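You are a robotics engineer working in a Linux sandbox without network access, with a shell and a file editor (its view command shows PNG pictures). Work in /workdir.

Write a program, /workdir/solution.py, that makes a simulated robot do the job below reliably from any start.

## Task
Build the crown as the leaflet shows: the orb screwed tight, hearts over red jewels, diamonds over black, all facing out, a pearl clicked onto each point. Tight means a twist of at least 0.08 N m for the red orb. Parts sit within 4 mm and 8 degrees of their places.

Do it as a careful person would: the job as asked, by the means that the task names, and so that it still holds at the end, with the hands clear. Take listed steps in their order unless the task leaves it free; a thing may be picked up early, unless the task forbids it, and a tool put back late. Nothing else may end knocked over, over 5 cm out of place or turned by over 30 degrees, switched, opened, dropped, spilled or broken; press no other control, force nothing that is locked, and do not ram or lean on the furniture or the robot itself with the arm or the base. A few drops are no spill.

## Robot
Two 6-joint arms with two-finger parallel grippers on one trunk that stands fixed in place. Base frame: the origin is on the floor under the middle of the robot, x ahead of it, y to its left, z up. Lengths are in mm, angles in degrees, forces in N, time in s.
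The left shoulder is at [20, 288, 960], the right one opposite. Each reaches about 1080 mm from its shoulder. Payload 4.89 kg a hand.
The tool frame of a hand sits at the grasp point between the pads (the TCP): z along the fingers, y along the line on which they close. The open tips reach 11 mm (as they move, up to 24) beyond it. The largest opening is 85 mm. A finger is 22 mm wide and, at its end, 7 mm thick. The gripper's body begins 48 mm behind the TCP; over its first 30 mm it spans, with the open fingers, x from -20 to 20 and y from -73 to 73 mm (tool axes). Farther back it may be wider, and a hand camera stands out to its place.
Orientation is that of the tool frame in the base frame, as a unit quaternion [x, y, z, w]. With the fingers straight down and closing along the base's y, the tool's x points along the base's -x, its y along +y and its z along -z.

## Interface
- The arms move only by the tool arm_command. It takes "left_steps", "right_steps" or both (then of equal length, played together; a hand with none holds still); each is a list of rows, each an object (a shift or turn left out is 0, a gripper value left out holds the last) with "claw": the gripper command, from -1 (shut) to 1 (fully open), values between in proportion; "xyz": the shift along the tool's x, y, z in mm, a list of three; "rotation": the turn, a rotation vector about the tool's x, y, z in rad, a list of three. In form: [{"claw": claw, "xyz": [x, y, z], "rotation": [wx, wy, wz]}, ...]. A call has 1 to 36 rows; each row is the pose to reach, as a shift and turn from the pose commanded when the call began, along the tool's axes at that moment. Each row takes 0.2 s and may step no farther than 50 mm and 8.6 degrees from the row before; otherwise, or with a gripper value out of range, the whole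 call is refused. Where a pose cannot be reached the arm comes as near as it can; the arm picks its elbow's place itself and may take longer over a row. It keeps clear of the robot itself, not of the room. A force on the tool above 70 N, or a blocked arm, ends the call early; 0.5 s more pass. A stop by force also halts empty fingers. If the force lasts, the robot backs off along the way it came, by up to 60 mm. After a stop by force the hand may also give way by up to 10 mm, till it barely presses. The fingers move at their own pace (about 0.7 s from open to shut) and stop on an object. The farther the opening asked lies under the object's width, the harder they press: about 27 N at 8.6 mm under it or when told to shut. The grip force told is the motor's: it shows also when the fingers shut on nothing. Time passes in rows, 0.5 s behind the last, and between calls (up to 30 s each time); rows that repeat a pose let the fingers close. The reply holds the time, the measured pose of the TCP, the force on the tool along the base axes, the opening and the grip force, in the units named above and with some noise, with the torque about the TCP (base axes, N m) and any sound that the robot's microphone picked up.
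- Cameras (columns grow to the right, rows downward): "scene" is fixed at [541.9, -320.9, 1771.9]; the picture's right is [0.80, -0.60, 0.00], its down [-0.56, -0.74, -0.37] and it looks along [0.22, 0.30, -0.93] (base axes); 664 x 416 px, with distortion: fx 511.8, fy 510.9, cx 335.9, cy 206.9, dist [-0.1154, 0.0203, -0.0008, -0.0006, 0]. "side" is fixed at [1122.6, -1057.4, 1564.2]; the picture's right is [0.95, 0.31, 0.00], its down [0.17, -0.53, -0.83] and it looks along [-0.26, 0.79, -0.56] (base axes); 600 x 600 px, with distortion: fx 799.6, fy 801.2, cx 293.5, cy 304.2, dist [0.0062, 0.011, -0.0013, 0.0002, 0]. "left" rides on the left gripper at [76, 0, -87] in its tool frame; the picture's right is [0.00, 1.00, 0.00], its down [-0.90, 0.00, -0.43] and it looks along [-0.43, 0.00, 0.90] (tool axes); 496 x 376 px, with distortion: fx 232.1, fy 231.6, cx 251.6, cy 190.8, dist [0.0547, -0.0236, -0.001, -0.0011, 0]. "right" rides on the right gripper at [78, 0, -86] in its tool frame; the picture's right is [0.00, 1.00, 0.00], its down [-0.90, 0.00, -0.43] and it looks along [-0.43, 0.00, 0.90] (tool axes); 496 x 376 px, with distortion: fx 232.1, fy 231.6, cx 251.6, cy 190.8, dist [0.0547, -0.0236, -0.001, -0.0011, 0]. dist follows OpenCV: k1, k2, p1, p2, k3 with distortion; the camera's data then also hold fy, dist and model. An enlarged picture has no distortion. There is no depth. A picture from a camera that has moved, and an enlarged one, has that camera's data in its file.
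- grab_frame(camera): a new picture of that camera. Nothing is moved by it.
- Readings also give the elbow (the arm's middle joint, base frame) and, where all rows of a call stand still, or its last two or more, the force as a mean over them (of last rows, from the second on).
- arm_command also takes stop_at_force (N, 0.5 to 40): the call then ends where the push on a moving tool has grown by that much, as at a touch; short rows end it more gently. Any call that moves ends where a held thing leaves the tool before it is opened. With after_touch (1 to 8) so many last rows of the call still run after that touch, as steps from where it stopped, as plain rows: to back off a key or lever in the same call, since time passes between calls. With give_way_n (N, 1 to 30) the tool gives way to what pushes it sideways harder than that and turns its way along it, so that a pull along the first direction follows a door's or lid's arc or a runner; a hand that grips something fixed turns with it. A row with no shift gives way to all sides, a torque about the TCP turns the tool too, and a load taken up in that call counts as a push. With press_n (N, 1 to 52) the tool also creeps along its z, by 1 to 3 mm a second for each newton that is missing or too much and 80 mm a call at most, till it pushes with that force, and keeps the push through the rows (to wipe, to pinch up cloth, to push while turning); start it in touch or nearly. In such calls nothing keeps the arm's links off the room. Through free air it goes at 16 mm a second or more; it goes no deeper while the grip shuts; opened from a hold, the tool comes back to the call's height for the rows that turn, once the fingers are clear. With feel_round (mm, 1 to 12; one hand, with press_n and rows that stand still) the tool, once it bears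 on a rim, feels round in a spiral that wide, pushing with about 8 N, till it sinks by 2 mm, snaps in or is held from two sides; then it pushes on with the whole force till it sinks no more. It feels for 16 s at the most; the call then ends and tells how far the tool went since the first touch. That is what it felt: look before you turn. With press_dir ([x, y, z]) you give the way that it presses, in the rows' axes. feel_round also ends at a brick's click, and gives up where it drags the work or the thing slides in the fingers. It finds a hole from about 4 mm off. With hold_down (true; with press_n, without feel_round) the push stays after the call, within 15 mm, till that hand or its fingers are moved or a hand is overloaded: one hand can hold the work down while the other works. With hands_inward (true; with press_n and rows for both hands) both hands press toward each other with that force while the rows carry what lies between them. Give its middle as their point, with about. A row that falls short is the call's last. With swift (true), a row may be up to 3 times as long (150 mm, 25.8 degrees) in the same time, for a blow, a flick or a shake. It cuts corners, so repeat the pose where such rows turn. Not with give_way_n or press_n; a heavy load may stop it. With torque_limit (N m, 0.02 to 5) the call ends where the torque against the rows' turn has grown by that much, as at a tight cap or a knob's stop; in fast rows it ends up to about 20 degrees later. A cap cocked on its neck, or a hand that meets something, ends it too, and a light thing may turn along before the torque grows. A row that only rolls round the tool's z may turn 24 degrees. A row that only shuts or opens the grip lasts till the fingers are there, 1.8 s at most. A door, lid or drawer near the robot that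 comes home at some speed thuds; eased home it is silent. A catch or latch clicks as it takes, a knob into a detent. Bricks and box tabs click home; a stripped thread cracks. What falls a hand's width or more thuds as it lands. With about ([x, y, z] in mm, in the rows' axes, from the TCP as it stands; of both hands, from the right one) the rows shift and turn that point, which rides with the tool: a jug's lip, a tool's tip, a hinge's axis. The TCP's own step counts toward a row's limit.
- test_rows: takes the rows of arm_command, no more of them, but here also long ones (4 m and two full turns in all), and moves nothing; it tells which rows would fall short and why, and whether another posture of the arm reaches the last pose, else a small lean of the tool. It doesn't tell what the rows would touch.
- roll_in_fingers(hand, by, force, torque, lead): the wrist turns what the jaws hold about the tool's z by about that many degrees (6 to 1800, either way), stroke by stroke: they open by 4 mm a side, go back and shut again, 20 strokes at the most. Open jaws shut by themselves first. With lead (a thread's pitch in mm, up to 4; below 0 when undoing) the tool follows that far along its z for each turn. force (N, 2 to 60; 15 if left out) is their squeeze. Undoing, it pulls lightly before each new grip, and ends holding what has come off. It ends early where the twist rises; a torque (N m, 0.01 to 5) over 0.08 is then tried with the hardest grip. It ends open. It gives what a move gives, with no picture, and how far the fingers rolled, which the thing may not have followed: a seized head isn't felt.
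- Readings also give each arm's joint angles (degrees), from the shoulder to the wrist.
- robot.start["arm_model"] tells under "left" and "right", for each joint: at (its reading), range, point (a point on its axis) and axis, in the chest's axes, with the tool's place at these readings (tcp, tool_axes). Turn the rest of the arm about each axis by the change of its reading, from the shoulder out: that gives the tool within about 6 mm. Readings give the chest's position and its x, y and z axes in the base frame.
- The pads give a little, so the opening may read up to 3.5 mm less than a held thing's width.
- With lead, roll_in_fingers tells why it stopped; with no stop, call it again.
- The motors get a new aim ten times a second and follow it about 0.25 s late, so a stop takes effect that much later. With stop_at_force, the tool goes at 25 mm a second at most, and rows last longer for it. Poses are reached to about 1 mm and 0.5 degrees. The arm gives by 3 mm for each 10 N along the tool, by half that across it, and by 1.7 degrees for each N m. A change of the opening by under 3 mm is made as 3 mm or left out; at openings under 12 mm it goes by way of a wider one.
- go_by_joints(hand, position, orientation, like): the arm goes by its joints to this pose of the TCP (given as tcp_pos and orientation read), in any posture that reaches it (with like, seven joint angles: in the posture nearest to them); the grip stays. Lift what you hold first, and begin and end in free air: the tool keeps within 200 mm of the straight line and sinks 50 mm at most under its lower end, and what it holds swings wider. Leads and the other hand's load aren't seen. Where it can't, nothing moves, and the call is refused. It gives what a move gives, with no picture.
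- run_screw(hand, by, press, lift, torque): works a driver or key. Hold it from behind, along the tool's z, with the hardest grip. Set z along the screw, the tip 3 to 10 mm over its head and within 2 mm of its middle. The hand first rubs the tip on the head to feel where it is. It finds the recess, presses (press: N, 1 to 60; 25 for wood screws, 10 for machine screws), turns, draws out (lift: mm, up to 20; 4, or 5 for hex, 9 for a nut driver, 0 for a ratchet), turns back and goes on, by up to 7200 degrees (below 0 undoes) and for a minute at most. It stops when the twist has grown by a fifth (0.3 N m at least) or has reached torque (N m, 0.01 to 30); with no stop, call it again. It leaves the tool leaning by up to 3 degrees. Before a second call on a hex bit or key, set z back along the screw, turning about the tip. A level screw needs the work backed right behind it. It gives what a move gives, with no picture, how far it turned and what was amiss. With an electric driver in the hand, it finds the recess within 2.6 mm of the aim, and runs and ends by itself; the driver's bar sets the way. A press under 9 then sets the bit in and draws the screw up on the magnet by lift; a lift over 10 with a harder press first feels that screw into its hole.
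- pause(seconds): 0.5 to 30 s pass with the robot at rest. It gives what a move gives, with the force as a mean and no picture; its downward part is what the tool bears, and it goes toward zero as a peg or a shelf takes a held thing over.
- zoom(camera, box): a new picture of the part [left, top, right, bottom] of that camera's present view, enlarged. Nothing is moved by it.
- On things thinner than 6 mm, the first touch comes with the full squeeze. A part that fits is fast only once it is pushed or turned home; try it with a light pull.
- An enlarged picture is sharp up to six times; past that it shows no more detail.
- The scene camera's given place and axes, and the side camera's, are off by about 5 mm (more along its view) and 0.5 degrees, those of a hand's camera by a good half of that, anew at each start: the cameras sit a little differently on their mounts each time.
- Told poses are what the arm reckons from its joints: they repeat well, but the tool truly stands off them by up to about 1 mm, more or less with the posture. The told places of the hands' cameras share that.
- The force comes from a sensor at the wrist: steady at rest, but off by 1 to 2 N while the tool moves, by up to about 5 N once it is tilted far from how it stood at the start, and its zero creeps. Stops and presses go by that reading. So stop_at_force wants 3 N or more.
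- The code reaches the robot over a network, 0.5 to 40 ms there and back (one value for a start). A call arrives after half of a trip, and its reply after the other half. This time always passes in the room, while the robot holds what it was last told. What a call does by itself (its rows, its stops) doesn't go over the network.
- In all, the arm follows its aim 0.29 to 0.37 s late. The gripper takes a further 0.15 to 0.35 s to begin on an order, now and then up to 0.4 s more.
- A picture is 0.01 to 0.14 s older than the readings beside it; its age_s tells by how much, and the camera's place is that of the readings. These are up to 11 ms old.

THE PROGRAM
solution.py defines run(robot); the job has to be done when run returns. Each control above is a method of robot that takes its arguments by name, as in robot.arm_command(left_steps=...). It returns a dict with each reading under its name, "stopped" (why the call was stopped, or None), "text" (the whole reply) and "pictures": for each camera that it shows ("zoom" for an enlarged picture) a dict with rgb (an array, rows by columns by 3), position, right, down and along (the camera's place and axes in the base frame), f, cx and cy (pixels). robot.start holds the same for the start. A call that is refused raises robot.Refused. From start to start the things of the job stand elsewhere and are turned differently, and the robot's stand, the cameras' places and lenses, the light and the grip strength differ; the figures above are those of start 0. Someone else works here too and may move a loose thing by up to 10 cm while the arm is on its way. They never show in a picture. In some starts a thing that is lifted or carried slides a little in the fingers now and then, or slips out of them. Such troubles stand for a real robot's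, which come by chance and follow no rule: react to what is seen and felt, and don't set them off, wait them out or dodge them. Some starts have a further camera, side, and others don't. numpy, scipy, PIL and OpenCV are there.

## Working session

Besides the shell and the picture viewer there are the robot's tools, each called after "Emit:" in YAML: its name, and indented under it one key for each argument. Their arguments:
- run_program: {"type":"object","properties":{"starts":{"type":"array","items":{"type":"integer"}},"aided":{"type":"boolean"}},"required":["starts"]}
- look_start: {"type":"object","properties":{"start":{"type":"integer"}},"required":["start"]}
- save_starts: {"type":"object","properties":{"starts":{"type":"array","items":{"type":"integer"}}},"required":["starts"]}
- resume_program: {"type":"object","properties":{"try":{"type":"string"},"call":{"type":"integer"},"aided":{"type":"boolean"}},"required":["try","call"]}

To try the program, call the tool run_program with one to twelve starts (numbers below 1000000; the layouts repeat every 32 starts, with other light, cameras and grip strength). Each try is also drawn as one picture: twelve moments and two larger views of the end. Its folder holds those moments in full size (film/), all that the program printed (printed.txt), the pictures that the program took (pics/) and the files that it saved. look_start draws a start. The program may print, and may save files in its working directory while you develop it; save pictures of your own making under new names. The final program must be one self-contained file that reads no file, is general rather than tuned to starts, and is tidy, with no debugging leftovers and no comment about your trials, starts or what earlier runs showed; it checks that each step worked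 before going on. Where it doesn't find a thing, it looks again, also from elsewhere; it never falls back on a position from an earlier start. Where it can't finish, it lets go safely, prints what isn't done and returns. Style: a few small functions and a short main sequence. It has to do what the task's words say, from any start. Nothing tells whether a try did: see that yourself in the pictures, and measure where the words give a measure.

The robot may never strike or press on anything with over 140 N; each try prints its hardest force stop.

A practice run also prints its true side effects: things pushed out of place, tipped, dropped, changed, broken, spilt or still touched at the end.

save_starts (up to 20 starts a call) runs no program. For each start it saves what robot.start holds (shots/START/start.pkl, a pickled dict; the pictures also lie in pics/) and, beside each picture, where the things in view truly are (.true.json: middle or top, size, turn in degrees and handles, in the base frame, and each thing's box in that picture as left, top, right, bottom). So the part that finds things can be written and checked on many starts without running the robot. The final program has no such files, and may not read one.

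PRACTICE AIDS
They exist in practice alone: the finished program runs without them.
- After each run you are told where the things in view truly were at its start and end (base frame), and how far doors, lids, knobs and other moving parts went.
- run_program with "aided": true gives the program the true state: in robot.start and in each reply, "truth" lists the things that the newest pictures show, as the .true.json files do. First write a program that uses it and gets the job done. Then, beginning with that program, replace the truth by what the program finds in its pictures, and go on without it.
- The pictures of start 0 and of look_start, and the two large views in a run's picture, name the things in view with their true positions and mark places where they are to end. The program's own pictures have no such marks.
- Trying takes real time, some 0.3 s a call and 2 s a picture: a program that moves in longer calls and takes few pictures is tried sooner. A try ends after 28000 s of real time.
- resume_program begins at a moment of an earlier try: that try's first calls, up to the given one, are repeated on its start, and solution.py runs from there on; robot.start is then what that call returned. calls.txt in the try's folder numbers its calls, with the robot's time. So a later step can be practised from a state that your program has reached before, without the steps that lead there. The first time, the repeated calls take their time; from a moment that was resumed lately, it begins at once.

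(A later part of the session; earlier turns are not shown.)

```bash
cd /workdir && cat src/d_sight.py src/e_hand.py
```

```text
# ---------------------------------------------------------------- pictures

# For each material the bounds of green / red, of blue / green and of the brightness.
MATERIALS = {
    "cloth": ((1.08, 9), (0.45, 1.0), (15, 300)),
    "gold": ((0.3, 9), (0, 0.38), (15, 300)),
    "gleam": ((0.55, 1.0), (0, 0.56), (90, 300)),
    "wood": ((0.45, 0.85), (0, 0.7), (25, 300)),
    "red": ((0, 0.45), (0.45, 9), (25, 300)),
    "glossy red": ((0, 0.8), (0.45, 9), (25, 300)),
    "white": ((0.78, 1.1), (0.68, 1.2), (75, 300)),
    "pale": ((0.72, 1.1), (0.62, 1.2), (45, 300)),
    "pad": ((0.78, 1.1), (0.68, 1.2), (45, 300)),
}


def likeness(rgb, material):
    """How much these colours are those of the material, from 0 to 1."""
    red, green, blue = np.moveaxis(rgb + 4, -1, 0)
    result = 1.0
    for value, (low, high), soft in zip((green / red, blue / green, rgb.max(-1)), MATERIALS[material], (0.1, 0.14, 20)):
        result = result * np.clip(np.minimum(value - low if low else soft, high - value) / soft + 0.5, 0, 1)
    return result


class Picture:
    def __init__(self, data):
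        self.rgb = cv2.GaussianBlur(data["rgb"].astype(np.float32), (0, 0), 0.6)
        self.rgb *= 55 / np.clip(np.median(self.rgb.max(-1)), 12, 55)  # brightens a dark picture
        self.view = shift(*data["position"])
        self.view[:3, :3] = np.transpose([data["right"], data["down"], data["along"]])
        self.focal, self.middle = np.array([data["f"], data.get("fy", data["f"])]), np.array([data["cx"], data["cy"]])
        self.distortion = data.get("dist", np.zeros(5))
        self.hidden = np.zeros(self.rgb.shape[:2], np.uint8)

    def project(self, points):
        seen = (points - place(self.view)) @ self.view[:3, :3]
        flat = np.clip(seen[..., :2] / np.maximum(seen[..., 2:], 1), -1.3, 1.3)
        square = (flat ** 2).sum(-1, keepdims=True)
        k1, k2, p1, p2, _ = self.distortion
        bent = flat * (1 + k1 * square + k2 * square ** 2 + 2 * flat @ [[p2], [p1]]) + square * [p2, p1]
        return bent * self.focal + self.middle

    def sample(self, pixels):
        """The colours at a table of pixel places; black outside the picture."""
        return cv2.remap(self.rgb, pixels.astype(np.float32), None, cv2.INTER_LINEAR)

    def shows(self, points, material):
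        """For each of a table of points, how much it looks like the material."""
        return likeness(self.sample(self.project(np.array(points, ndmin=3))), material)

    def silhouette(self, pose, piece, margin=0):
        hull = cv2.convexHull(self.project(carry(pose, piece)).round().astype(np.int32))
        return cv2.polylines(cv2.fillConvexPoly(np.zeros_like(self.hidden), hull, 1), [hull], True, 1, 2 * margin)

    def hide(self, pose, pieces, margin=3):
        """Marks the pixels that these pieces cover as telling nothing about other things."""
        for piece in pieces:
            self.hidden |= self.silhouette(pose, piece, margin)

    def covers(self, pixels):
        return cv2.remap(self.hidden, np.array(pixels, np.float32, ndmin=3), None, cv2.INTER_NEAREST) > 0


class Map:
    """A picture redrawn as a map of the level at some height over the table."""

    def __init__(self, picture, height, middle=(770, 0), extent=(500, 750), step=2.0):
        xs, ys = [np.arange(m - e, m + e, step) for m, e in zip(middle, extent)]
        self.points = np.stack(np.meshgrid(xs, ys, [TABLE + height], indexing="ij"), -1)[:, :, 0]
        self.rgb, self.step = picture.sample(picture.project(self.points)), step

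    def mask(self, material):
        return likeness(self.rgb, material).astype(np.float32)

    def mean(self, material, zone, size, angle=0):
        """For each place, the material's share of the zone(x, y) laid there at this angle."""
        span = np.arange(-(size // self.step), size // self.step + 1) * self.step
        grid = carry(yaw(-angle), box(span, span, [0])).reshape(len(span), len(span), 3)
        kernel = zone(grid[..., 0], grid[..., 1]).astype(np.float32)
        return cv2.filter2D(self.mask(material), -1, kernel / kernel.sum(), borderType=cv2.BORDER_CONSTANT)

    def ring(self, material, inner, outer):
        return self.mean(material, lambda x, y: (inner <= np.hypot(x, y)) & (np.hypot(x, y) <= outer), outer)

    def peaks(self, score, least, spacing):
        """The cells of the highest scores, best first."""
        score, found = score.copy(), []
        while score.max() > least:
            found.append(np.unravel_index(score.argmax(), score.shape))
            score[norm(self.points - self.points[found[-1]], axis=-1) < spacing] = 0
        return found


def outline(picture, pose, pieces):
    """Points round the pieces' joint outline: their places on the thing, outward directions and piece numbers."""
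    hulls, samples = [], []
    for number, piece in enumerate(pieces):
        pixels = picture.project(carry(pose, piece))
        ring = cv2.convexHull(pixels.astype(np.float32), returnPoints=False)[:, 0]
        sides = pixels[np.roll(ring, -1)] - pixels[ring]
        lengths = norm(sides, axis=1)
        outward = sides[:, ::-1] * [1, -1] / np.maximum(lengths, 1e-9)[:, None]
        hulls.append((outward, (pixels[ring] * outward).sum(1)))
        along = np.interp(np.arange(1, lengths.sum(), 3), np.r_[0, lengths.cumsum()], np.arange(len(ring) + 1))
        side, part = along.astype(int), along[:, None] % 1
        points = piece[ring[side]] * (1 - part) + piece[np.roll(ring, -1)[side]] * part
        samples.append(np.c_[points, outward[side], np.full(len(side), number)])
    samples = np.vstack(samples)
    beyond = picture.project(carry(pose, samples[:, :3])) + samples[:, 3:5]
    keep = ((beyond > 5) & (beyond < np.array(picture.rgb.shape[1::-1]) - 5)).all(1)
    keep &= ~picture.covers(beyond)[0]
    for outward, offsets in hulls:
        keep &= (beyond @ outward.T - offsets).max(1) > 0
    return samples[keep, :3], samples[keep, 3:5], samples[keep, 5].astype(int)


OFFSETS = np.arange(-45, 45.1, 0.5)
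BLURS = ((14, 10, 7, 5), (5, 3.5, 2.5, 1.8), (1.8, 1.4, 1.1, 1.0))  # how far, in pixels, an edge draws the outline


def edges_across(picture, pixels, outward, materials, depth):
    """For each outline point and each of OFFSETS: how well an edge there suits the border of its material.

    The colours on the two sides of an edge are taken depth steps away from it.
    """
    strips = picture.sample(pixels[:, None] + OFFSETS[:, None] * outward[:, None])
    change = norm(gaussian_filter1d(strips, 2, axis=1, order=1), axis=-1)
    body = np.zeros_like(change)
    for material in set(materials):
        rows = materials == material
        body[rows] = likeness(strips[rows], material) * strips[rows].max(-1)
    inner, outer = np.roll(body, depth, axis=1), np.roll(body, -depth, axis=1)
    suits = np.clip(2 * (inner - outer) / (inner + outer + 20), 0, 1)
    peak = (change >= np.roll(change, 1, axis=1)) & (change > np.roll(change, -1, axis=1))
    foremost = change / (maximum_filter1d(change, 2 * depth, axis=1) + 0.01)
    return peak * foremost * change ** 2 / (change ** 2 + 1.5) * (0.1 + 0.9 * suits)


def settle(picture, model, moved, step, stages):
    """Draws the outline of the model at the pose moved(step) onto the edges near it."""
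    pieces, materials = zip(*model)
    depth = int(np.clip(2 * picture.focal[0] / norm(place(moved(step)) - place(picture.view)), 5, 16))
    for blurs in stages:
        points, outward, numbers = outline(picture, moved(step), pieces)
        if len(points) < 20:
            return 0.0, step
        pixels = picture.project(carry(moved(step), points))
        slopes = np.array([((picture.project(carry(moved(step + nudge), points)) - pixels) * outward).sum(1)
                           for nudge in 0.01 * np.eye(6)]).T / 0.01
        edges, change = edges_across(picture, pixels, outward, np.array(materials)[numbers], depth), np.zeros(6)
        for blur in np.repeat(blurs, 5):
            pull = edges * np.exp(-0.5 * ((OFFSETS - (slopes @ change)[:, None]) / blur) ** 2)
            weight = 0.3 / blur ** 2 / (pull.sum(1) + 0.3)
            change = np.linalg.solve((slopes.T * (weight * pull.sum(1))) @ slopes + np.eye(6),
                                     slopes.T @ (weight * (pull @ OFFSETS)) - step)
        step = step + change
    return pull.max(1).mean(), step


def fit(picture, pose, model, spread, pivot=(0, 0, 0), tries=8):
    """The pose near the given one that best lays the model's outline on edges, and the share that lies on them.

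    spread tells how unsure the given pose is: along its axes, and about them through the pivot.
    """
    def moved(step):
        return pose @ shift(*(pivot + step[:3] * spread[:3])) @ spin(step[3:] * spread[3:]) @ inv(shift(*pivot))

    starts = np.r_[np.zeros((1, 6)), np.random.default_rng(0).normal(size=(4 * tries, 6))]
    results = [settle(picture, model, moved, start, BLURS) for start in starts[:tries]]
    results += [settle(picture, model, moved, start, BLURS[-1:]) for start in starts[:4 * tries - 4]]
    share, step = max(results, key=lambda result: result[0] - 0.002 * result[1] @ result[1])
    return moved(step), share


# ---------------------------------------------------------------- a hand

class Hand:
    def __init__(self, robot, name):
        self.robot, self.name, self.side = robot, name, 1 if name == "left" else -1
        self.held, self.clicked = None, False
        self.read(robot.start)
        self.aim = self.pose
        self.lens = Picture(robot.start["pictures"][name])
        self.mount = inv(self.pose) @ self.lens.view

    def read(self, reply):
        self.pose = shift(*reply[self.name + "_tcp_pos"])
        self.pose[:3, :3] = Rotation.from_quat(reply[self.name + "_orientation"]).as_matrix()
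        self.width, self.clicked = reply[self.name + "_width"], self.clicked or "snap" in reply["text"]
        self.force, self.torque = np.array(reply[self.name + "_force"]), np.array(reply[self.name + "_wrist_torque"])

    def rides_on(self, other):
        return self is other

    def follow(self, poses, opening=None, **limits):
        """Runs through the poses; tells whether one of the limits ended the run."""
        claw = {} if opening is None else {"claw": opening / 42.5 - 1}
        for first in range(0, len(poses), 21):
            steps = [inv(self.aim) @ pose for pose in poses[first:first + 21]]
            rows = [{"xyz": place(s).tolist(), "rotation": np.radians(rotvec(s)).tolist(), **claw} for s in steps]
            reply = self.robot.arm_command(**{self.name + "_steps": rows}, **limits)
            self.read(reply)
            if reply["stopped"] or "out of reach" in reply["text"]:
                self.aim = self.pose
                if limits and reply["stopped"] and "left the tool" not in reply["stopped"]:
                    return True
                raise Trouble(f"the {self.name} hand was stopped: {reply['stopped'] or 'out of reach'}")
            self.aim = poses[first + len(steps) - 1]
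        return False

    def move(self, goal, step=30.0, **limits):
        return self.follow(between(self.side, self.aim, goal, step) + [goal], **limits)

    def grip(self, opening):
        self.follow([self.aim], opening)

    def feel(self, force):
        """Pushes straight down, feeling round in a small spiral till the held part finds its hole."""
        self.read(self.robot.arm_command(**{self.name + "_steps": [{}, {}]}, press_n=force, feel_round=3,
                                         press_dir=(-self.aim[2, :3]).tolist()))
        self.aim = self.pose

    def gap(self, pose, opening, obstacles):
        """How near the hand at this pose comes to the obstacles (a tree of points), with its load, were that to slide down."""
        gap = clearance(self.side, pose, opening, obstacles.data)
        if self.held:
            load = carry(pose @ self.held.local, CLOUDS[self.held.kind][::5])
            sag = 35 if self.held.kind in HEIGHT else 0
            gap = min(gap, obstacles.query(np.vstack([load - [0, 0, part * sag] for part in (0, 0.33, 0.67, 1)]))[0].min())
        return gap

    def low_route(self, goal, cloud, open_places):
        """Poses that bring the held ball to the goal low over open cloth, rather than over things or near the table's edge."""
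        ground, edges, options = relief(cloud, 27), ConvexHull(open_places[:, :2]).equations, []
        body = np.vstack([place(self.held.local), carry(self.held.local, CLOUDS[self.held.kind][::9]),
                          *hand_pieces(self.width)])
        straight, floor = [self.aim, *between(self.side, self.aim, goal, 27)], min(self.aim[2, 3], goal[2, 3])
        for size, heading in [(0, 0), *itertools.product((40, 80, 120, 170, 220), range(0, 360, 30))]:
            bends = size * np.sin(np.linspace(0, np.pi, len(straight)))[:, None] ** 2 * yaw(heading)[:2, 0]
            route = [within_reach(self.side, shift(*bend, floor - pose[2, 3]) @ pose) for pose, bend in zip(straight, bends)]
            points = np.array([carry(pose, body) for pose in route])
            lifts = maximum_filter1d(np.maximum(ground(points) + 27 - points[..., 2], 0).max(1), 3)
            ball = points[:, 0] + lifts[:, None] * [0, 0, 1]
            outward = np.maximum((ball[:, :2] @ edges[:, :2].T + edges[:, 2]).max(1) + 30,
                                 norm(ball - shoulder(self.side), axis=1) - 880)
            hazard = 1 + np.minimum(ground(ball) - TABLE, 100) / 20 + outward.clip(0) / 15
            cost = (hazard * (ball[:, 2] - TABLE)) @ norm(np.gradient(ball, axis=0), axis=1)
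            options.append((cost, [raised(pose, lift) for pose, lift in zip(route, lifts)]))
        return min(options, key=lambda option: option[0])[1]

    def travel(self, goal, cloud, opening=None, route=None):
        """Goes to the goal, straight or along the route, and as much higher as it takes to be well clear of the cloud."""
        obstacles, width = cKDTree(cloud), max(self.width, opening or 0)
        ends = [(end, min(self.gap(end, width, obstacles), 25)) for end in (self.aim, goal)]
        courses = filter(None, (route, (self.aim, goal)))
        for (wanted, growth), course, lift in itertools.product(((22, 0.15), (10, 0.04)), courses, range(0, 301, 30)):
            corners = [self.aim, *[raised(pose, np.clip(PARK_HEIGHT - pose[2, 3], 0, lift)) for pose in course], goal]
            way = [within_reach(self.side, pose) for a, b in zip(corners, corners[1:]) for pose in between(self.side, a, b)]
            if all(self.gap(pose, width, obstacles)
                   > min(wanted, *[gap - 3 + growth * norm(place(pose) - place(end)) for end, gap in ends]) for pose in way):
                self.follow(way + way[-1:], opening)
                self.aim = self.pose
                return
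        raise Trouble(f"there is no free way for the {self.name} hand")

    def park(self, cloud):
        home = shift(380, 500 * self.side, PARK_HEIGHT) @ pointing(0, 0)
        if norm(place(home) - place(self.pose)) > 5:
            self.travel(home, cloud)

    def look(self, points, margin):
        """An enlarged picture of these points and of some mm round them."""
        self.lens.view = self.pose @ self.mount
        pixels = self.lens.project(np.vstack([np.add(points, corner) for corner in margin * np.r_[np.eye(3), -np.eye(3)]]))
        size = self.lens.rgb.shape[1::-1]
        low, high = np.clip(pixels.min(0), 0, size), np.clip(pixels.max(0), 0, size)
        if (high - low).min() < 10:
            raise Trouble(f"the {self.name} camera is looking elsewhere")
        reply = self.robot.zoom(camera=self.name, box=np.r_[low, high].round().astype(int).tolist())
        picture = Picture(reply["pictures"]["zoom"])
        picture.view = self.lens.view
        return picture

    def calibrate(self):
        """Finds how the camera really sits, from where it sees the open fingers."""
        picture = self.look(carry(self.pose, np.vstack([piece for piece, _ in MODELS["pads"]])), 12)
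        seen, share = fit(picture, self.pose, MODELS["pads"], (5, 4, 7, 0.3, 0.3, 0.3), tries=60)
        if share > 0.3:
            self.mount = inv(seen) @ picture.view
```

```bash
cd /workdir && cat src/f_find.py
```

```text
# ---------------------------------------------------------------- finding things

KIT_SPREAD = 560.0  # what lies farther from the band belongs to another kit


def spot_things(picture):
    """The band, the blocks and the loose balls, roughly, from a picture of the table."""
    def off_block(x, y):
        return np.maximum(abs(x) - 105, abs(y) - 36)

    things, level = [], Map(picture, RIM)
    for cell in level.peaks(level.ring("red", 16, 50) * level.ring("gold", 72, 90), 0.05, 2000):
        things.append(Thing("band", shift(*level.points[cell][:2], TABLE)))
    for kind, material, height, shine in (("orb", "red", RADIUS["orb"], 0), ("pearl", "white", FOOT["pearl"], 1.6)):
        level, size = Map(picture, height), RADIUS[kind]
        score = level.ring(material, 0, 0.7 * size) - 2 * level.ring(material, size + 4, size + 9)
        score *= level.ring("cloth", size + 3, size + 10)
        score *= cv2.GaussianBlur(level.rgb[..., 2], (0, 0), 1.5) > shine * cv2.GaussianBlur(level.rgb[..., 2], (0, 0), 7)
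        things += [Thing(kind, shift(*level.points[cell])) for cell in level.peaks(score, 0.35, 2 * size)]
    level, angles = Map(picture, 10, step=3.0), range(0, 180, 4)
    scores = np.array([level.mean("wood", lambda x, y: off_block(x, y) < 0, 130, angle)
                       * level.mean("cloth", lambda x, y: abs(off_block(x, y) - 8) < 6, 130, angle) for angle in angles])
    for cell in level.peaks(scores.max(0), 0.58, 90)[:2]:
        things.append(Thing("block", shift(*level.points[cell][:2], TABLE) @ yaw(angles[scores.argmax(0)[cell]])))
    return [thing for thing in things if norm(place(thing.pose) - place(things[0].pose)) < KIT_SPREAD]


def spot_changes(picture, earlier, kind, things):
    """Places where something of a part's colour has turned up since the earlier picture, the plainest first."""
    changes = copy.deepcopy(picture)
    hide_alike(changes, kind, things, 3)
    changes.rgb *= ((norm(picture.rgb - earlier.rgb, axis=-1) > 20) & (changes.hidden == 0))[..., None]
    level = Map(changes, 15)
    return [level.points[cell] for cell in level.peaks(level.ring(COLOUR[kind], 0, RADIUS.get(kind, 15)), 0.15, 80)[:3]]


def hide_alike(picture, kind, things, margin):
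    """Hides the known things that have the colour of a part of this kind."""
    for thing in things:
        if thing.kind == "band":
            picture.hide(thing.pose, SHAPES["band"][-1:] if kind == "orb" else SHAPES["band"][:-1], margin)
        elif COLOUR.get(thing.kind) == COLOUR[kind]:
            picture.hide(thing.pose, SHAPES[thing.kind], margin)


def walls(table):
    """A cloud along the far edges of the table, where a wall may stand."""
    corners = cv2.boxPoints(cv2.minAreaRect(table[:, :2].astype(np.float32)))
    cloud = []
    for a, b in zip(corners, np.roll(corners, 1, axis=0)):
        if abs(azimuth((a + b) / 2 - corners.mean(0))) < 72:
            cloud += [[*spot, TABLE + height] for spot in np.linspace(1.5 * a - 0.5 * b, 1.5 * b - 0.5 * a, 60)
                      for height in range(0, 750, 50) if norm(spot) < 1300]
    return np.reshape(cloud, (-1, 3))


def spot_clutter(picture, things):
    """A cloud over whatever else stands on the table, and the places where the cloth lies open."""
    level = Map(picture, 0, step=4.0)
    cloth = cv2.morphologyEx((level.mask("cloth") > 0.3).astype(np.uint8), cv2.MORPH_OPEN, np.ones((3, 3)))
    table = cv2.fillConvexPoly(np.zeros_like(cloth), cv2.convexHull(cv2.findNonZero(cloth)), 1)
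    known = np.zeros(picture.rgb.shape[:2], np.uint8)
    for thing in things:
        hull = cv2.convexHull(picture.project(thing.cloud()).round().astype(np.int32))
        cv2.polylines(cv2.fillConvexPoly(known, hull, 1), [hull], True, 1, 10)
    known = cv2.remap(known, picture.project(level.points).astype(np.float32), None, cv2.INTER_NEAREST)
    other = cv2.morphologyEx((1 - cloth) * (1 - known), cv2.MORPH_OPEN, np.ones((3, 3)))
    heights = np.minimum(25 + 2 * level.step * cv2.distanceTransform(other, cv2.DIST_L2, 3), 265)
    inside = (other * cv2.erode(table, np.ones((5, 5))))[::2, ::2] > 0
    room, inland = [level.step * cv2.distanceTransform(mask, cv2.DIST_L2, 3)[::5, ::5] for mask in (cloth, table)]
    clutter = (level.points + heights[..., None] * [0, 0, 1])[::2, ::2][inside]
    return np.r_[clutter, walls(level.points[table > 0])], level.points[::5, ::5][(room > 50) & (inland > 70)]


def settle_on(picture, thing, spread, least, pivot=(0, 0, 0), tries=8, model=None):
    """Corrects the thing's pose from the picture, or raises Trouble if it is not there."""
    pose, share = fit(picture, thing.pose, model or MODELS[thing.kind], spread, pivot, tries)
    if share < least:
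        thing.seen = False
        raise Trouble(f"the {thing.kind} is not where it was expected")
    thing.pose = pose


def find_band(hand, band, riders, spread):
    """Corrects the band's pose; the riders are the things that stand on it or are held before it."""
    picture = hand.look(carry(band.pose, lathe((88, RIM), (88, 22))), 5 + 2 * spread)
    picture.hide(hand.pose, hand_pieces(hand.width)[:10])
    band.pose = levelled(band.pose)
    if spread > 3:
        settle_on(picture, band, (spread, spread, 1, 0.2, 0.2, 0.5), 0.15, (0, 0, RIM), tries=12)
        frame = np.r_[box([71], np.linspace(-10, 10, 5), [RIM]), box([73.5, 76.5, 79.5], [-10.4, 10.4], [RIM])]
        turns = np.arange(-30, 30)
        marks = np.array([np.vstack([carry(band.pose @ yaw(turn + a), frame) for a in range(0, 360, 60)]) for turn in turns])
        bright = (picture.shows(marks, "gold") * picture.sample(picture.project(marks)).max(-1)).mean(1)
        band.pose = band.pose @ yaw(turns[bright.argmax()])
    for thing in riders:
        picture.hide(thing.pose, SHAPES[thing.kind])
    settle_on(picture, band, (2, 2, 1, 0.2, 0.2, 3), 0.35, (0, 0, RIM), tries=4)
    return picture


def read_jewels(picture, band):
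    """Turns the band's frame so that its x points at a red jewel."""
    votes = 0
    for index in range(6):
        jewel = slot_pose(band.pose, index) @ shift(12, 0, -16)
        sight = carry(inv(jewel), place(picture.view))
        if sight[0] > 0.15 * norm(sight):
            votes += (-1) ** index * (2 * picture.shows(carry(jewel, box([0], [-2, 0, 2], [-2, 0, 2])), "red").mean() - 1)
    if abs(votes) < 0.4:
        raise Trouble("the jewels cannot be told apart")
    band.pose = band.pose @ yaw(0 if votes > 0 else 60)


def shows_back(picture, pose):
    """Whether the side of a point that its x leaves is plain gold, without an emblem."""
    return picture.shows(carry(pose, box([3], [-3, 0, 3], [11, 14, 17])), "gold").mean() > 0.5


def read_block(picture, block):
    """The points that stand in the block: their outlines tell their kind, their emblems the way they face."""
    points = []
    for x in (-BLOCK_PITCH, 0, BLOCK_PITCH):
        seat = block.pose @ shift(x, 0, BLOCK_SEAT)
        seat = seat @ yaw(0 if carry(inv(seat), place(picture.view))[0] > 0 else 180)
        fits = {kind: fit(picture, seat, MODELS[kind], (1.5, 1.5, 0.5, 1, 1, 1), tries=2) for kind in HEIGHT}
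        kind = max(fits, key=lambda kind: fits[kind][1])
        pose, share = fits[kind]
        if share > 0.3:
            points.append(Thing(kind, seat @ yaw(180 * shows_back(picture, pose)), block))
    return points


def foot_shows(picture, gold, pose, kind):
    """How much gold there is where a ball at this pose would show its foot, as a share of the ball's own size."""
    head, foot = SHAPES[kind]
    neck = foot[:, 2].max()
    cover = picture.silhouette(pose, head[head[:, 2] > neck][::7])
    shown = picture.silhouette(pose, foot) > cover * (carry(inv(pose), place(picture.view))[2] > neck)
    return gold[shown].sum() / (cover.sum() + 1)


def find_ball(hand, ball):
    """Corrects the pose of a loose ball; one that does not rest on the table is taken to be upside down."""
    kind, expected, picture = ball.kind, place(ball.pose), hand.look(place(ball.pose), 42)
    size, material = RADIUS[kind], MODELS[kind][0][1]
    picture.hide(hand.pose, hand_pieces(hand.width)[:4], 0)
    level = Map(picture, expected[2] - TABLE, expected[:2], (45, 45), 1.0)
    score = level.ring(material, 0, size) - level.ring(material, size + 3, size + 8)
    cells = level.peaks(score * ~picture.covers(picture.project(level.points)), 0.4, 20)
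    starts = [expected] + sorted([level.points[cell] for cell in cells], key=lambda spot: norm(spot - expected))[:1]
    middle, roundness = max((fit(picture, shift(*start), MODELS[kind][:1], (4, 4, 8, 1, 1, 1), tries=6) for start in starts),
                            key=lambda result: result[1] - norm(place(result[0]) - expected) / 200)
    sight, gold = place(middle) - place(picture.view), (2 * likeness(picture.rgb, "gold") - 1) * (1 - picture.hidden)

    def resting(height):
        return shift(*(place(picture.view) + sight * (TABLE + height - picture.view[2, 3]) / sight[2]))

    def merit(pose, share=0):
        return share + foot_shows(picture, gold, pose, kind) + 0.04 * pose[:3, 2] @ ball.pose[:3, 2]

    tipped = [resting(size) @ yaw(turn) @ pitch(tilt) for turn in range(0, 360, 15) for tilt in LEANS[kind]]
    fits = [fit(picture, pose, MODELS[kind], (1.5, 1.5, 0.7, 0.1, 0.1, 0.1), tries=2)
            for pose in (resting(FOOT[kind]), resting(size) @ pitch(180))]
    fits += [fit(picture, pose, MODELS[kind], (0.7, 1.5, 1.5, 6, 1, 0.1), tries=1) for pose in sorted(tipped, key=merit)[-12:]]
    pose, share = max(fits, key=lambda result: merit(*result))
    if roundness > 0.45 and (share < 0.35 or middle[2, 3] > TABLE + FOOT[kind] + 3 and share < 0.6):
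        pose = shift(*place(middle)) @ pitch(180)
    elif share < 0.35:
        raise Trouble(f"the {kind} is not where it was expected")
    ball.pose = pose


def put_on_table(picture, point):
    """A picture tells distance poorly, so a point that seems to lie on the table is slid along the line of sight onto it."""
    height, sight = point.cloud()[:, 2].min() - TABLE, carry(point.pose, [0, 0, 25]) - place(picture.view)
    if height < 4:
        point.pose = shift(*(-sight * height / sight[2])) @ point.pose


def find_point(hand, point, least=0.25):
    """Corrects the pose of a point that stands in a slot or lies about; returns the picture."""
    picture = hand.look(carry(point.pose, np.vstack(SHAPES[point.kind])), 10)
    if fallen(point):
        picture.hide(hand.pose, hand_pieces(hand.width)[:4])
        settle_on(picture, point, (2, 2, 2, 2, 3, 3), least, (0, 0, 25), model=MODELS["whole " + point.kind])
        put_on_table(picture, point)
    else:
        settle_on(picture, point, (2, 2, 1, 1.5, 1.5, 2), least)
    point.seen = True
    return picture


def colour_mask(picture, kind, things, scale):
    """How much each pixel speaks for a stray point, or for a stray ball's middle; scale is in pixels per mm."""
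    hide_alike(picture, kind, things, int(scale) + 1)
    mask = (likeness(picture.rgb, COLOUR[kind]) * (1 - 0.4 * picture.hidden)).astype(np.float32)
    if kind in HEIGHT:
        return mask
    span = np.arange(-int(1.4 * RADIUS[kind] * scale), int(1.4 * RADIUS[kind] * scale) + 1) / (RADIUS[kind] * scale)
    disc, ring = np.hypot(span, span[:, None]) < 1, abs(np.hypot(span, span[:, None]) - 1.25) < 0.15
    return cv2.filter2D(mask, -1, disc / disc.sum() - ring / ring.sum())


def rim_marks(kind, out):
    """Points round a point's outline, that far outside it."""
    levels = [(-out, -TAB - out), (8, -TAB - out), (8, -out), (32.8, -out), *PROFILE[kind][1:], (-out, HEIGHT[kind] + out)]
    corners = [(0, width + out, height) for width, height in levels]
    half = np.vstack([np.linspace(a, b, 3, endpoint=False) for a, b in zip(corners, corners[1:])])
    return np.r_[half, half * [1, -1, 1]]


def match_colour(pictures, kind, spot, things):
    """Searches all poses near the spot for the one at which a stray part covers just its own colour in all pictures."""
    def colour(points):
        return np.mean([cv2.remap(mask, picture.project(points).astype(np.float32), None, cv2.INTER_LINEAR)
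                        for picture, mask in zip(pictures, masks)], axis=0) * (points[..., 2] > TABLE - 3)

    masks = [colour_mask(picture, kind, things, picture.focal[0] / norm(spot - place(picture.view))) for picture in pictures]
    marks, weights, middle = np.zeros((1, 3)), np.ones(1), np.array([0, 0, 20 * (kind in HEIGHT)])
    if kind in HEIGHT:
        marks = np.r_[rim_marks(kind, -1), rim_marks(kind, 4)] - middle
        weights = np.repeat([2, -0.8], len(marks) // 2) / len(marks)
    random = np.random.default_rng(0)
    places = random.uniform([*spot[:2] - 100, TABLE], [*spot[:2] + 100, TABLE + 90], (600, 600, 3))
    places, turns = places.reshape(-1, 3)[np.argsort(-colour(places).ravel())[:2000]], Rotation.random(2000, 0)
    for size in np.geomspace(1, 0.02, 26):
        parents = np.arange(12 * len(places)) // 12
        steps = size * random.normal(size=(len(parents), 6)) * (np.arange(len(parents)) % 12 > 0)[:, None]
        places, turns = places[parents] + 6 * steps[:, :3], Rotation.from_rotvec(0.4 * steps[:, 3:]) * turns[parents]
        scores = colour(places[:, None] + marks @ turns.inv().as_matrix()) @ weights
        best = scores.reshape(-1, 12).argmax(1) + np.arange(0, len(scores), 12)
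        best = best[np.argsort(-scores[best])[:int(0.82 * len(best)) + 4]]
        places, turns = places[best], turns[best]
    if scores.max() < (0.48 if kind in HEIGHT else 0.4):
        raise Trouble(f"the stray {kind} cannot be made out")
    pose = shift(*places[0]) @ (spin(turns[0].as_rotvec(degrees=True)) @ shift(*-middle) if kind in HEIGHT else pitch(180))
    return Thing(kind, pose @ yaw(180 * (pose[2, 0] < 0)))


def find_pin(hand, point):
    """Corrects the pose of a mounted point, and with it the band's, from over its pin."""
    top = (0, 0, HEIGHT[point.kind] - PIN)
    before, band = carry(point.pose, top), point.parent
    picture = hand.look(before, 24)
    picture.hide(hand.pose, hand_pieces(hand.width)[:4])
    picture.hide(hand.held.pose, SHAPES["pearl"])
    seen = Thing(point.kind, levelled(point.pose, RIM))
    band.seen = False
    settle_on(picture, seen, (3, 3, 0.3, 1, 1, 1.5), 0.3, top, 12)
    band.pose = shift(*(carry(seen.pose, top) - before)[:2]) @ band.pose
    band.seen = True


def likely_slides(picture, point):
    """A few guesses at how a point has slid and turned between the pads, by where its collar and its wings show."""
    (wing, wing_top), top = PROFILE[point.kind][1], HEIGHT[point.kind] - PIN
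    ring, steps = lathe((1, 0), count=12), np.array([1.2, 3, 6, 10])
    gold = np.r_[ring * 4.4 + [0, 0, top], box([0], np.r_[wing - steps, steps - wing], [wing_top + 1])]
    bare = np.r_[ring[abs(ring[:, 0]) > 0.6] * 6.6 + [0, 0, top - 1],
                 box([0], np.r_[wing + steps, -steps - wing], [wing_top / 2])]
    spread = np.ones((1, int(1.5 * picture.focal[0] / 100) * 2 + 1))
    wide, plain = cv2.dilate(likeness(picture.rgb, "gold"), spread), likeness(picture.rgb, "gold")
    slides, options = box([0], np.arange(-18, 19), np.arange(-44, 20, 2)), []
    for turn in np.arange(-60, 61, 1.5):
        turned = shift(z=25) @ spin([turn, 0, 0]) @ shift(z=-25)
        marks = np.r_[gold, bare]
        pixels = picture.project(carry(point.pose, carry(turned, marks) + slides[:, None])).astype(np.float32)
        seen = np.where(marks[:, 2] > 20, *[cv2.remap(mask, pixels, None, cv2.INTER_LINEAR) for mask in (plain, wide)])
        scores = seen @ np.r_[np.ones(len(gold)), -np.ones(len(bare))] - 0.01 * (norm(slides, axis=1) + abs(turn))
        options.append((scores.max(), shift(*slides[scores.argmax()]) @ turned))
    guesses = []
    for _, slide in sorted(options, key=lambda option: -option[0]):
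        if all(differs(slide, guess, 100, 5) for guess in guesses):
            guesses.append(slide)
    return guesses[:3]


def wing_ends(picture, pose, kind):
    """How well the gold along a held point's edge ends where this pose says that it does."""
    pixels = picture.project(carry(pose, np.vstack(SHAPES[kind]) * [0, 1, 1]))
    ends, steps = pixels[[pixels[:, 1].argmin(), pixels[:, 1].argmax()]], np.linspace(-2, 2, 21)
    strips = picture.sample(ends[:, None] + 0.03 * steps[:, None] * (ends[::-1] - ends)[:, None])
    return (np.maximum(likeness(strips, "gold"), likeness(strips, "gleam")) * steps * np.exp(-steps ** 2 / 2)).mean()


def find_held_ball(hand):
    """The pads keep a ball midway between them, but it may slide along them and turn about them."""
    ball, model = hand.held, MODELS[hand.held.kind]
    ball.local = shift(y=-ball.local[1, 3]) @ ball.local
    picture = hand.look(place(ball.pose), FOOT[ball.kind] + 16)
    picture.hide(hand.pose, hand_pieces(hand.width - 2)[:2], 4)
    square = yaw(azimuth(ball.local[1, :3]) - 90)
    unmoved = fit(picture, ball.pose @ square, model, (0.3, 0.2, 0.3, 0.5, 1, 0.1), tries=1)[1]
    pose = fit(picture, ball.pose @ square, model[:1], (2.5, 0.2, 2.5, 0.1, 0.1, 0.1), tries=6)[0]
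    pose, share = fit(picture, pose, model, (0.1, 0.1, 0.1, 1, 12, 0.1), tries=8)
    if share > max(0.35, unmoved + 0.15):
        ball.pose = pose @ inv(square)


def find_hanging_point(hand):
    """A point that is pinched by its collar shows its face to the camera, and may swing and spin."""
    point = hand.held
    picture = hand.look(carry(point.pose, np.vstack(SHAPES[point.kind])), 20)
    picture.hide(hand.pose, hand_pieces(hand.width)[:4])
    settle_on(picture, point, (1.5, 1, 1.5, 2, 8, 5), 0.35, collar(point.kind), 20, MODELS["whole " + point.kind])


def find_held_point(hand):
    """The pads keep the plate flat, with or without its raised emblem between them, but it may slide."""
    point = hand.held
    point.pose = point.pose @ shift(inv(point.local)[0, 3] - np.clip(hand.width / 2 - 2, 0, 1))
    picture = hand.look(carry(point.pose, np.vstack(SHAPES[point.kind])), 16)
    fits = [fit(picture, point.pose @ slide, MODELS["held " + point.kind], (0.3, 1.5, 3, 2, 0.4, 0.6), (0, 0, 25), 3)
            for slide in [np.eye(4)] + likely_slides(picture, point)]
    pose, share = fits[np.argmax([share + 0.03 * (rank < 2) for rank, (_, share) in enumerate(fits)])]
    if share < 0.4:
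        raise Trouble(f"the {point.kind} in the fingers cannot be made out")
    pivot = shift(*collar(point.kind))
    swings = {turn: pose @ pivot @ spin([turn, 0, 0]) @ inv(pivot) for turn in np.arange(-12, 12.1, 0.2)}
    point.pose = swings[max(swings, key=lambda turn: wing_ends(picture, swings[turn], point.kind) - abs(turn) / 1200)]


def find_held(hand):
    (find_held_ball if hand.held.kind in RADIUS else find_hanging_point if hangs(hand.held) else find_held_point)(hand)
```

```bash
cd /workdir && cat src/g_bench.py src/h_plan.py
```

```text
class Bench:
    """The two hands, and what is known of the things on the table."""

    def __init__(self, robot):
        self.robot, self.hands = robot, [Hand(robot, "left"), Hand(robot, "right")]
        self.things, self.band, self.home, self.tight = [], None, None, False
        self.clutter, self.open_places, self.scene_error = np.zeros((1, 3)), np.zeros((0, 3)), np.zeros(3)
        self.earlier, self.counts = None, collections.Counter()  # of the last look at the table that missed nothing
        self.lost = {}  # for each kind, where a part was last known to be before it went out of sight

    def forget(self, thing):
        self.things.remove(thing)
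        self.lost[thing.kind] = [np.array([*place(thing.pose)[:2], TABLE + 20])]

    def is_mounted(self, thing):
        faces_out = thing.local[:2, 0] @ thing.local[:2, 3] > 0
        return thing.rides_on(self.band) and (faces_out or thing.kind not in HEIGHT)

    def mounted(self, *kinds):
        return [thing for thing in self.things if thing.kind in kinds and self.is_mounted(thing)]

    def spare(self, *kinds):
        return [thing for thing in self.things if thing.kind in kinds and not self.is_mounted(thing)]

    def held(self):
        return [hand.held for hand in self.hands if hand.held]

    def obstacles(self, *without):
        return np.vstack([self.clutter] + [thing.cloud() for thing in self.things
                                           if thing not in without and thing.parent not in self.hands])

    def go(self, hand, goal, opening=None):
        """Sends one hand to the goal, with the other out of its way."""
        self.hands[self.hands[0] is hand].park(self.obstacles())
        cloud, rolls = self.obstacles(), hand.held and hand.held.kind in RADIUS and len(self.open_places) > 20
        hand.travel(goal, cloud, opening, hand.low_route(goal, cloud, self.open_places) if rolls else None)

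    def park(self):
        for hand in self.hands:
            hand.park(self.obstacles())

    def recover(self):
        """After a mishap: lifts the hands straight up, forgets a load that is gone, and doubts where things stand."""
        for hand in self.hands:
            if hand.held and hand.width < 2:
                self.forget(hand.held)
                hand.held = None
            with contextlib.suppress(Trouble, self.robot.Refused):
                hand.move(within_reach(hand.side, raised(hand.aim, np.clip(1000 - hand.aim[2, 3], 0, 120))), step=15)
        if len(self.mounted(*HEIGHT)) < 6 and not self.held():
            for block in self.spare("block"):
                block.seen = False

    def note(self, picture):
        """Takes in the things that a picture of the table shows; returns them."""
        found = []
        for thing in spot_things(picture):
            if thing.kind in RADIUS and any(norm(np.subtract(*picture.project(np.array([thing.spot, place(other.pose)])))) < 8
                                            for other in self.things if other.kind == thing.kind and other.parent):
                continue
            gaps = {other: norm(other.spot - thing.spot)
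                    for other in self.things if other.kind == thing.kind and not other.parent and other not in found}
            known = min(gaps, key=gaps.get, default=None)
            if known is None or gaps[known] > (8 if thing.kind in RADIUS else 150):
                self.things.append(thing)
                known = thing
            elif gaps[known] > 8:
                turn = wrap(azimuth(thing.pose[:3, 0]) - azimuth(known.pose[:3, 0]), 180) * (thing.kind == "block")
                known.pose, known.seen = shift(*(thing.spot - known.spot)) @ known.pose @ yaw(turn), False
            known.spot = thing.spot
            found.append(known)
        return found

    def overview(self):
        """Takes in the scene camera's picture of the table, with the arms out of the way; returns it."""
        self.park()
        picture = Picture(self.robot.grab_frame(camera="scene")["pictures"]["scene"])
        picture.view = shift(*self.scene_error) @ picture.view
        found = self.note(picture)
        for thing in self.spare(*KIT):
            if thing not in found and not thing.parent:
                self.forget(thing)
        self.clutter, self.open_places = spot_clutter(picture, self.things)
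        return picture

    def survey(self):
        """Looks over the table, then closely at whatever is new, has moved or is missing."""
        if self.band is None:
            self.meet_band()
        picture = self.overview()
        if not self.band.seen:
            self.inspect_band()
        for thing in self.spare("block") + self.mounted(*HEIGHT):
            if not thing.seen:
                (self.inspect_block if thing.kind == "block" else self.inspect_point)(thing)
        counts = collections.Counter(thing.kind for thing in self.things) & collections.Counter(KIT)
        for kind in self.counts - counts:
            self.find_stray(kind, picture)
        if not self.counts - counts:
            self.earlier, self.counts = picture, counts

    def meet_band(self):
        """The first close look at the band also shows by how much the scene camera is off."""
        self.overview()
        for hand in self.hands:
            hand.calibrate()
        if not self.spare("band"):
            self.search("band")
        band = self.spare("band")[0]
        self.inspect_band(band)
        shown, share = fit(self.overview(), band.pose, MODELS["band"], (10, 10, 0.1, 0.1, 0.1, 0.1), tries=30)
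        self.scene_error = (place(band.pose) - place(shown)) * [1, 1, 0] * (share > 0.2)
        self.band, self.home, self.things = band, place(levelled(band.pose)), [band]
        band.spot = band.spot + self.scene_error

    def find_stray(self, kind, picture):
        """Looks closely, from three sides, at the places where a missing part may have fallen."""
        spots = spot_changes(picture, self.earlier, kind, self.things)
        for spot in spots[:1] + self.lost.get(kind, []) + spots[1:]:
            with contextlib.suppress(Trouble):
                pictures = []
                for heading in (100, -100, 0):
                    hand = self.view(spot, range(heading - 20, heading + 21, 20), 30)
                    pictures.append(hand.look(spot, 115))
                stray = match_colour(pictures, kind, spot, self.things)
                self.things.append(stray)
                self.clutter, self.open_places = spot_clutter(picture, self.things)
                if kind in RADIUS and stray.pose[2, 3] < TABLE + FOOT[kind] + 3:
                    with contextlib.suppress(Trouble):
                        find_ball(hand, stray)
                return

    def search(self, kind):
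        """Looks for a thing that the scene camera does not show, with the hands' cameras."""
        for x, y in ((800, 0), (750, 250), (750, -250), (550, 0), (950, -150)):
            with contextlib.suppress(Trouble):
                hand = self.view(np.array([x, y, TABLE + 80]), range(-60, 61, 20), 10)
                self.note(Picture(self.robot.grab_frame(camera=hand.name)["pictures"][hand.name]))
            if self.spare(kind):
                return
        raise Trouble(f"no {kind} is to be seen")

    def view(self, target, headings, slant):
        """Brings an empty hand's camera to look at the target, at some slant from the vertical."""
        cloud, options = self.obstacles(), []
        for hand, heading, extra in itertools.product(self.hands, headings, (0, 10)):
            tool = pointing(heading, slant + extra - 20)
            eye = target - 250 * pointing(heading, slant + extra)[:3, 2]
            tool = shift(*(eye - place(tool @ hand.mount))) @ tool
            if not hand.held and clearance(hand.side, tool, 85, cloud) > 20:
                value = min(ease(hand.side, tool), 100) - extra - 0.02 * norm(target - shoulder(hand.side))
                options.append((value, hand, tool))
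        if not options:
            raise Trouble("there is no room to look from")
        _, hand, tool = max(options, key=lambda option: option[0])
        self.go(hand, within_reach(hand.side, tool), 85)
        return hand

    def inspect_band(self, band=None):
        band = band or self.band
        hand = self.view(carry(band.pose, [0, 0, RIM]), range(-45, 46, 15), 48)
        picture = find_band(hand, band, self.mounted("orb", *HEIGHT), 10)
        if not self.mounted(*HEIGHT):
            read_jewels(picture, band)
        band.seen = True

    def inspect_block(self, block):
        heading = wrap(azimuth(block.pose[:3, 0]), 180)
        hand = self.view(carry(block.pose, [0, 0, 30]), [heading + turn for turn in (-35, 35, 145, 215)], 40)
        picture = hand.look(carry(block.pose, np.r_[SHAPES["block"][0], box([-BLOCK_PITCH, BLOCK_PITCH], [0], [112])]), 12)
        settle_on(picture, block, (5, 5, 0.2, 0.1, 0.1, 3), 0.2)
        block.pose = levelled(block.pose)
        self.things = [thing for thing in self.things if thing.parent is not block] + read_block(picture, block)
        block.seen = True

    def inspect_point(self, point):
        """Looks from elsewhere for a point that was let go in the band, and counts it as fallen if it does not show."""
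        heading = azimuth(point.pose[:3, 0])
        hand = self.view(carry(point.pose, [0, 0, 30]), [heading + turn for turn in (-30, 0, 30, 150, 180, 210)], 45)
        try:
            find_point(hand, point, 0.36)
        except Trouble:
            self.forget(point)


# ---------------------------------------------------------------- choosing grips

OPENING = {"heart": 18.0, "diamond": 18.0, "orb": 48.0, "pearl": 32.0}
ENTRY = {"heart": TAB, "diamond": TAB, "orb": STUD - WASHER, "pearl": PIN}  # how deep a part goes into or onto its seat
BACK = shift(z=-40)

Move = collections.namedtuple("Move", "value hand thing grip seat")


def point_grips(point):
    """The plate is pinched from aslant, beside the collar, with the camera above looking down along it."""
    for face, tilt in itertools.product((90, -90), (30, 40, 50) if point.kind == "heart" else (20, 25, 15)):
        sin, cos = np.sin(np.radians(tilt)), np.cos(np.radians(tilt))
        height = 31 if point.kind == "heart" else 9 + 11 * sin
        aside = max(0, (21 - (HEIGHT[point.kind] - 9 - height) * sin) / cos)
        tool = yaw(face) @ shift(aside, 0, height) @ pointing(0, -tilt) @ shift(z=-fingertip(4))
        yield abs(tilt - (30 if point.kind == "heart" else 20)) / 100, point.pose @ tool


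def fallen_grips(point, to_mount):
    """A fallen point is pinched with a corner of the pads: by collar or tab, or to be mounted by the collar, tab to camera."""
    holds = list(itertools.product((collar(point.kind), (0, 0, -13)), (1, -1)))
    for (site, way), tilt in itertools.product(holds[:1] if to_mount else holds, (55, 45, 35, 20, 0, -20, -35, -45)):
        margin = 5 / (abs(np.sin(np.radians(tilt))) + np.cos(np.radians(tilt)))
        offset = shift((11 - margin) * np.sign(tilt or -way * site[2]), 0, margin - fingertip(14))
        tool = shift(*carry(point.pose, site)) @ pointing(azimuth(way * point.pose[:3, 2]), -tilt) @ offset
        yield 0.2 * (site[2] > 0) + abs(abs(tilt) - 35) / 200 + 0.1 * (tilt < 0), tool


def steep_grips(point):
    """A point that stands askew is pinched by its faces, wherever its outline comes nearest to the hand."""
    corners = np.vstack(SHAPES[point.kind]) * [0, 1, 1]
    for turn, face in itertools.product(range(0, 360, 12), (90, -90)):
        tool = spin([turn, 0, 0]) @ yaw(face)
        tool = point.pose @ shift(*corners[(corners @ tool[:3, 2]).argmin()]) @ tool @ shift(z=17 - fingertip(4))
        if headroom(tool, 4) > 2:
            yield 1 - lean(tool) / 180, tool


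def ball_grips(ball):
    """A ball is pinched square to its axis, best with the camera on the side of its foot; at a pinch, end to end."""
    size, asides = RADIUS[ball.kind], (0, 7, -7) if askew(ball) or ball.kind == "pearl" and lean(ball.pose) > 20 else (0,)
    for heading, tilt, aside in itertools.product(range(0, 360, 10), (15, 30, 38, 45, 0, -15, -30, -45, -55), asides):
        tool = shift(*place(ball.pose)) @ pointing(heading, tilt) @ shift(aside, 0, 3 + size / 3 - fingertip(2 * size))
        x, y, z = ball.pose[:3, 2] @ tool[:3, :3]
        lift, hold = max(0, 1.5 - headroom(tool, 2 * size)), np.degrees(np.arctan2(-x, -z))
        if abs(y) < 0.3 and lift < (1.5 if aside else 4):
            yield abs(hold - 15) / 150 + 0.3 * (hold < -1) + abs(y) + abs(aside) / 10, raised(tool, lift)
        elif abs(y) > 0.985 and lift < 4 and not aside:
            yield 1, raised(tool, lift) @ shift(y=y * (size - FOOT[ball.kind] - 1) / 2)


def grips(thing, to_mount):
    if thing.kind in RADIUS:
        return ball_grips(thing)
    if askew(thing):
        return () if to_mount else steep_grips(thing)
    return fallen_grips(thing, to_mount) if fallen(thing) else point_grips(thing)


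def opening_for(thing):
    return 24.0 if thing.kind in HEIGHT and not thing.parent else OPENING[thing.kind]


def rating(hand, tool, opening, cloud):
    """How much room the hand has to come to this pose and to leave it: 1 is plenty, below 0 too little."""
    room = min((lean(tool) - 123) / 2, headroom(tool, opening) + 5, 1)
    if room > 0:
        room = min(room, (ease(hand.side, tool, tool @ BACK, raised(tool, 35)) - 1) / 12)
    for pose in (tool, tool @ BACK):
        if room > 0:
            room = min(room, (clearance(hand.side, pose, opening, cloud) - 2) / 8)
    return room


def free_seats(bench, kind):
    """The places on the crown that still want a part of this kind; a ball may sit there at any turn."""
    band = bench.band
    if kind in HEIGHT:
        seats = [Thing(kind, slot_pose(band.pose, index), band) for index in range(kind == "diamond", 6, 2)]
    elif kind == "orb":
        seats = [Thing(kind, band.pose @ shift(z=WASHER + FOOT[kind]), band)]
    else:
        seats = [Thing(kind, point.pose @ shift(z=HEIGHT[point.kind] - PIN + FOOT[kind]), point)
                 for point in bench.mounted("diamond") + bench.mounted("heart")]
    seats = [seat for seat in seats if all(norm(place(seat.pose) - place(part.pose)) > 20 for part in bench.mounted(kind))]
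    return [Thing(kind, seat.pose @ yaw(turn), seat.parent) for seat in seats
            for turn in (range(0, 360, 20) if kind in RADIUS else [0])]


def in_sight(hand, tool, seat, cloud):
    """How clear a view the camera has, past the cloud and the pearl, of the pin that it is meant for; scaled as the ratings."""
    ray = np.linspace(place(raised(tool, PIN + 14) @ hand.mount), carry(seat.pose, [0, 0, -FOOT["pearl"]]), 21)
    past_pearl = norm(ray - place(raised(seat.pose, PIN + 14)), axis=1).min() - RADIUS["pearl"] - 1
    return min(past_pearl, *[norm(cloud - spot, axis=1).min() - 5 for spot in ray[:16]]) / 5


def best_seat(hand, thing, grip, seats, cloud):
    """The seat that leaves a hand with this grip most room, and its rating; for a pearl, the nearest with plenty."""
    def rank(seat):
        return 2 * (thing.kind == "pearl") * norm(place(seat.pose) - place(thing.pose)) - ease(hand.side, seat.pose @ grip)

    best = (0, None)
    for seat in sorted(seats, key=rank):
        room = rating(hand, raised(seat.pose @ grip, 6 * fallen(seat)), opening_for(seat), cloud) if best[0] < 1 else 0
        if room > best[0] and seat.kind == "pearl" and seat.parent:
            room = min(room, in_sight(hand, seat.pose @ grip, seat, cloud))
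        best = max(best, (room, seat), key=lambda pair: pair[0])
    return best


def best_move(bench, things, seats):
    """The best way to take one of the things to one of the seats, or None."""
    picks, best = [], None
    for thing in things:
        cloud = bench.obstacles(thing)
        if thing.parent in bench.hands:
            picks.append((1, 0, thing.parent, thing, inv(thing.local), cloud))
            continue
        for hand, (cost, tool) in itertools.product(bench.hands, grips(thing, seats[0].parent is not None)):
            cost += 0.001 * norm(place(tool) - shoulder(hand.side)) + 0.001 * abs(posture(hand.side, tool)[1])
            room = rating(hand, raised(tool, 6 * fallen(thing)), opening_for(thing), cloud)
            picks.append((room, cost, hand, thing, inv(thing.pose) @ tool, cloud))
    for room, cost, hand, thing, grip, cloud in sorted(picks, key=lambda pick: pick[1] - pick[0]):
        if room > 0 and (best is None or room - cost > best.value + 0.1):
            seat_room, seat = best_seat(hand, thing, grip, seats, cloud)
            if seat and (best is None or min(room, seat_room) - cost > best.value):
                best = Move(min(room, seat_room) - cost, hand, thing, grip, seat)
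    return best


def awkward_ball(bench):
    """A ball that has its foot up, or a pearl that no hand could reach once all points stand on the band; or None."""
    crown = [seat.cloud() for kind in HEIGHT for seat in free_seats(bench, kind)]
    for ball in bench.spare(*RADIUS):
        if lean(ball.pose) > 120:
            return ball
        if crown and ball.kind == "pearl":
            cloud = np.vstack([bench.obstacles(ball, *bench.spare(*HEIGHT))] + crown)
            if not any(rating(hand, tool, OPENING["pearl"], cloud) > 0.2
                       for _, tool in ball_grips(ball) for hand in bench.hands):
                return ball
    return None


def arc(tool, middle, turn, slide=(0, 0, 0)):
    """Rows that take the tool clockwise round the vertical through the middle, which may slide meanwhile."""
    return [shift(*(middle + np.multiply(part, slide))) @ yaw(-part * turn) @ inv(shift(*middle)) @ tool
            for part in np.linspace(0, 1, int((turn + 2 * norm(slide)) / 8) + 2)]


def orb_grip(bench, turn, slide):
    """An empty hand and its grip, in the orb's frame, from which it can move the mounted orb that far; or None."""
    orb, options = bench.mounted("orb")[0], []
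    middle, cloud = place(orb.pose), bench.obstacles(orb)
    for hand, tilt, heading in itertools.product(bench.hands, (0, 12, 24, 36), range(0, 360, 10)):
        tool = shift(*middle) @ pointing(heading, tilt) @ shift(z=-15)
        way = arc(tool, middle, turn, slide)
        room = 0 if hand.held else min(ease(hand.side, *way[::3], way[-1]) / 12, 1)
        if room > 0 and posture(hand.side, tool)[1] - turn > -ROLL_LIMIT:
            room = min(room, rating(hand, tool, 42, cloud), rating(hand, way[-1], 42, bench.clutter))
            if room > 0:
                options.append((room - tilt / 100, hand, inv(shift(*middle)) @ tool))
    return max(options, key=lambda option: option[0])[1:] if options else None
```

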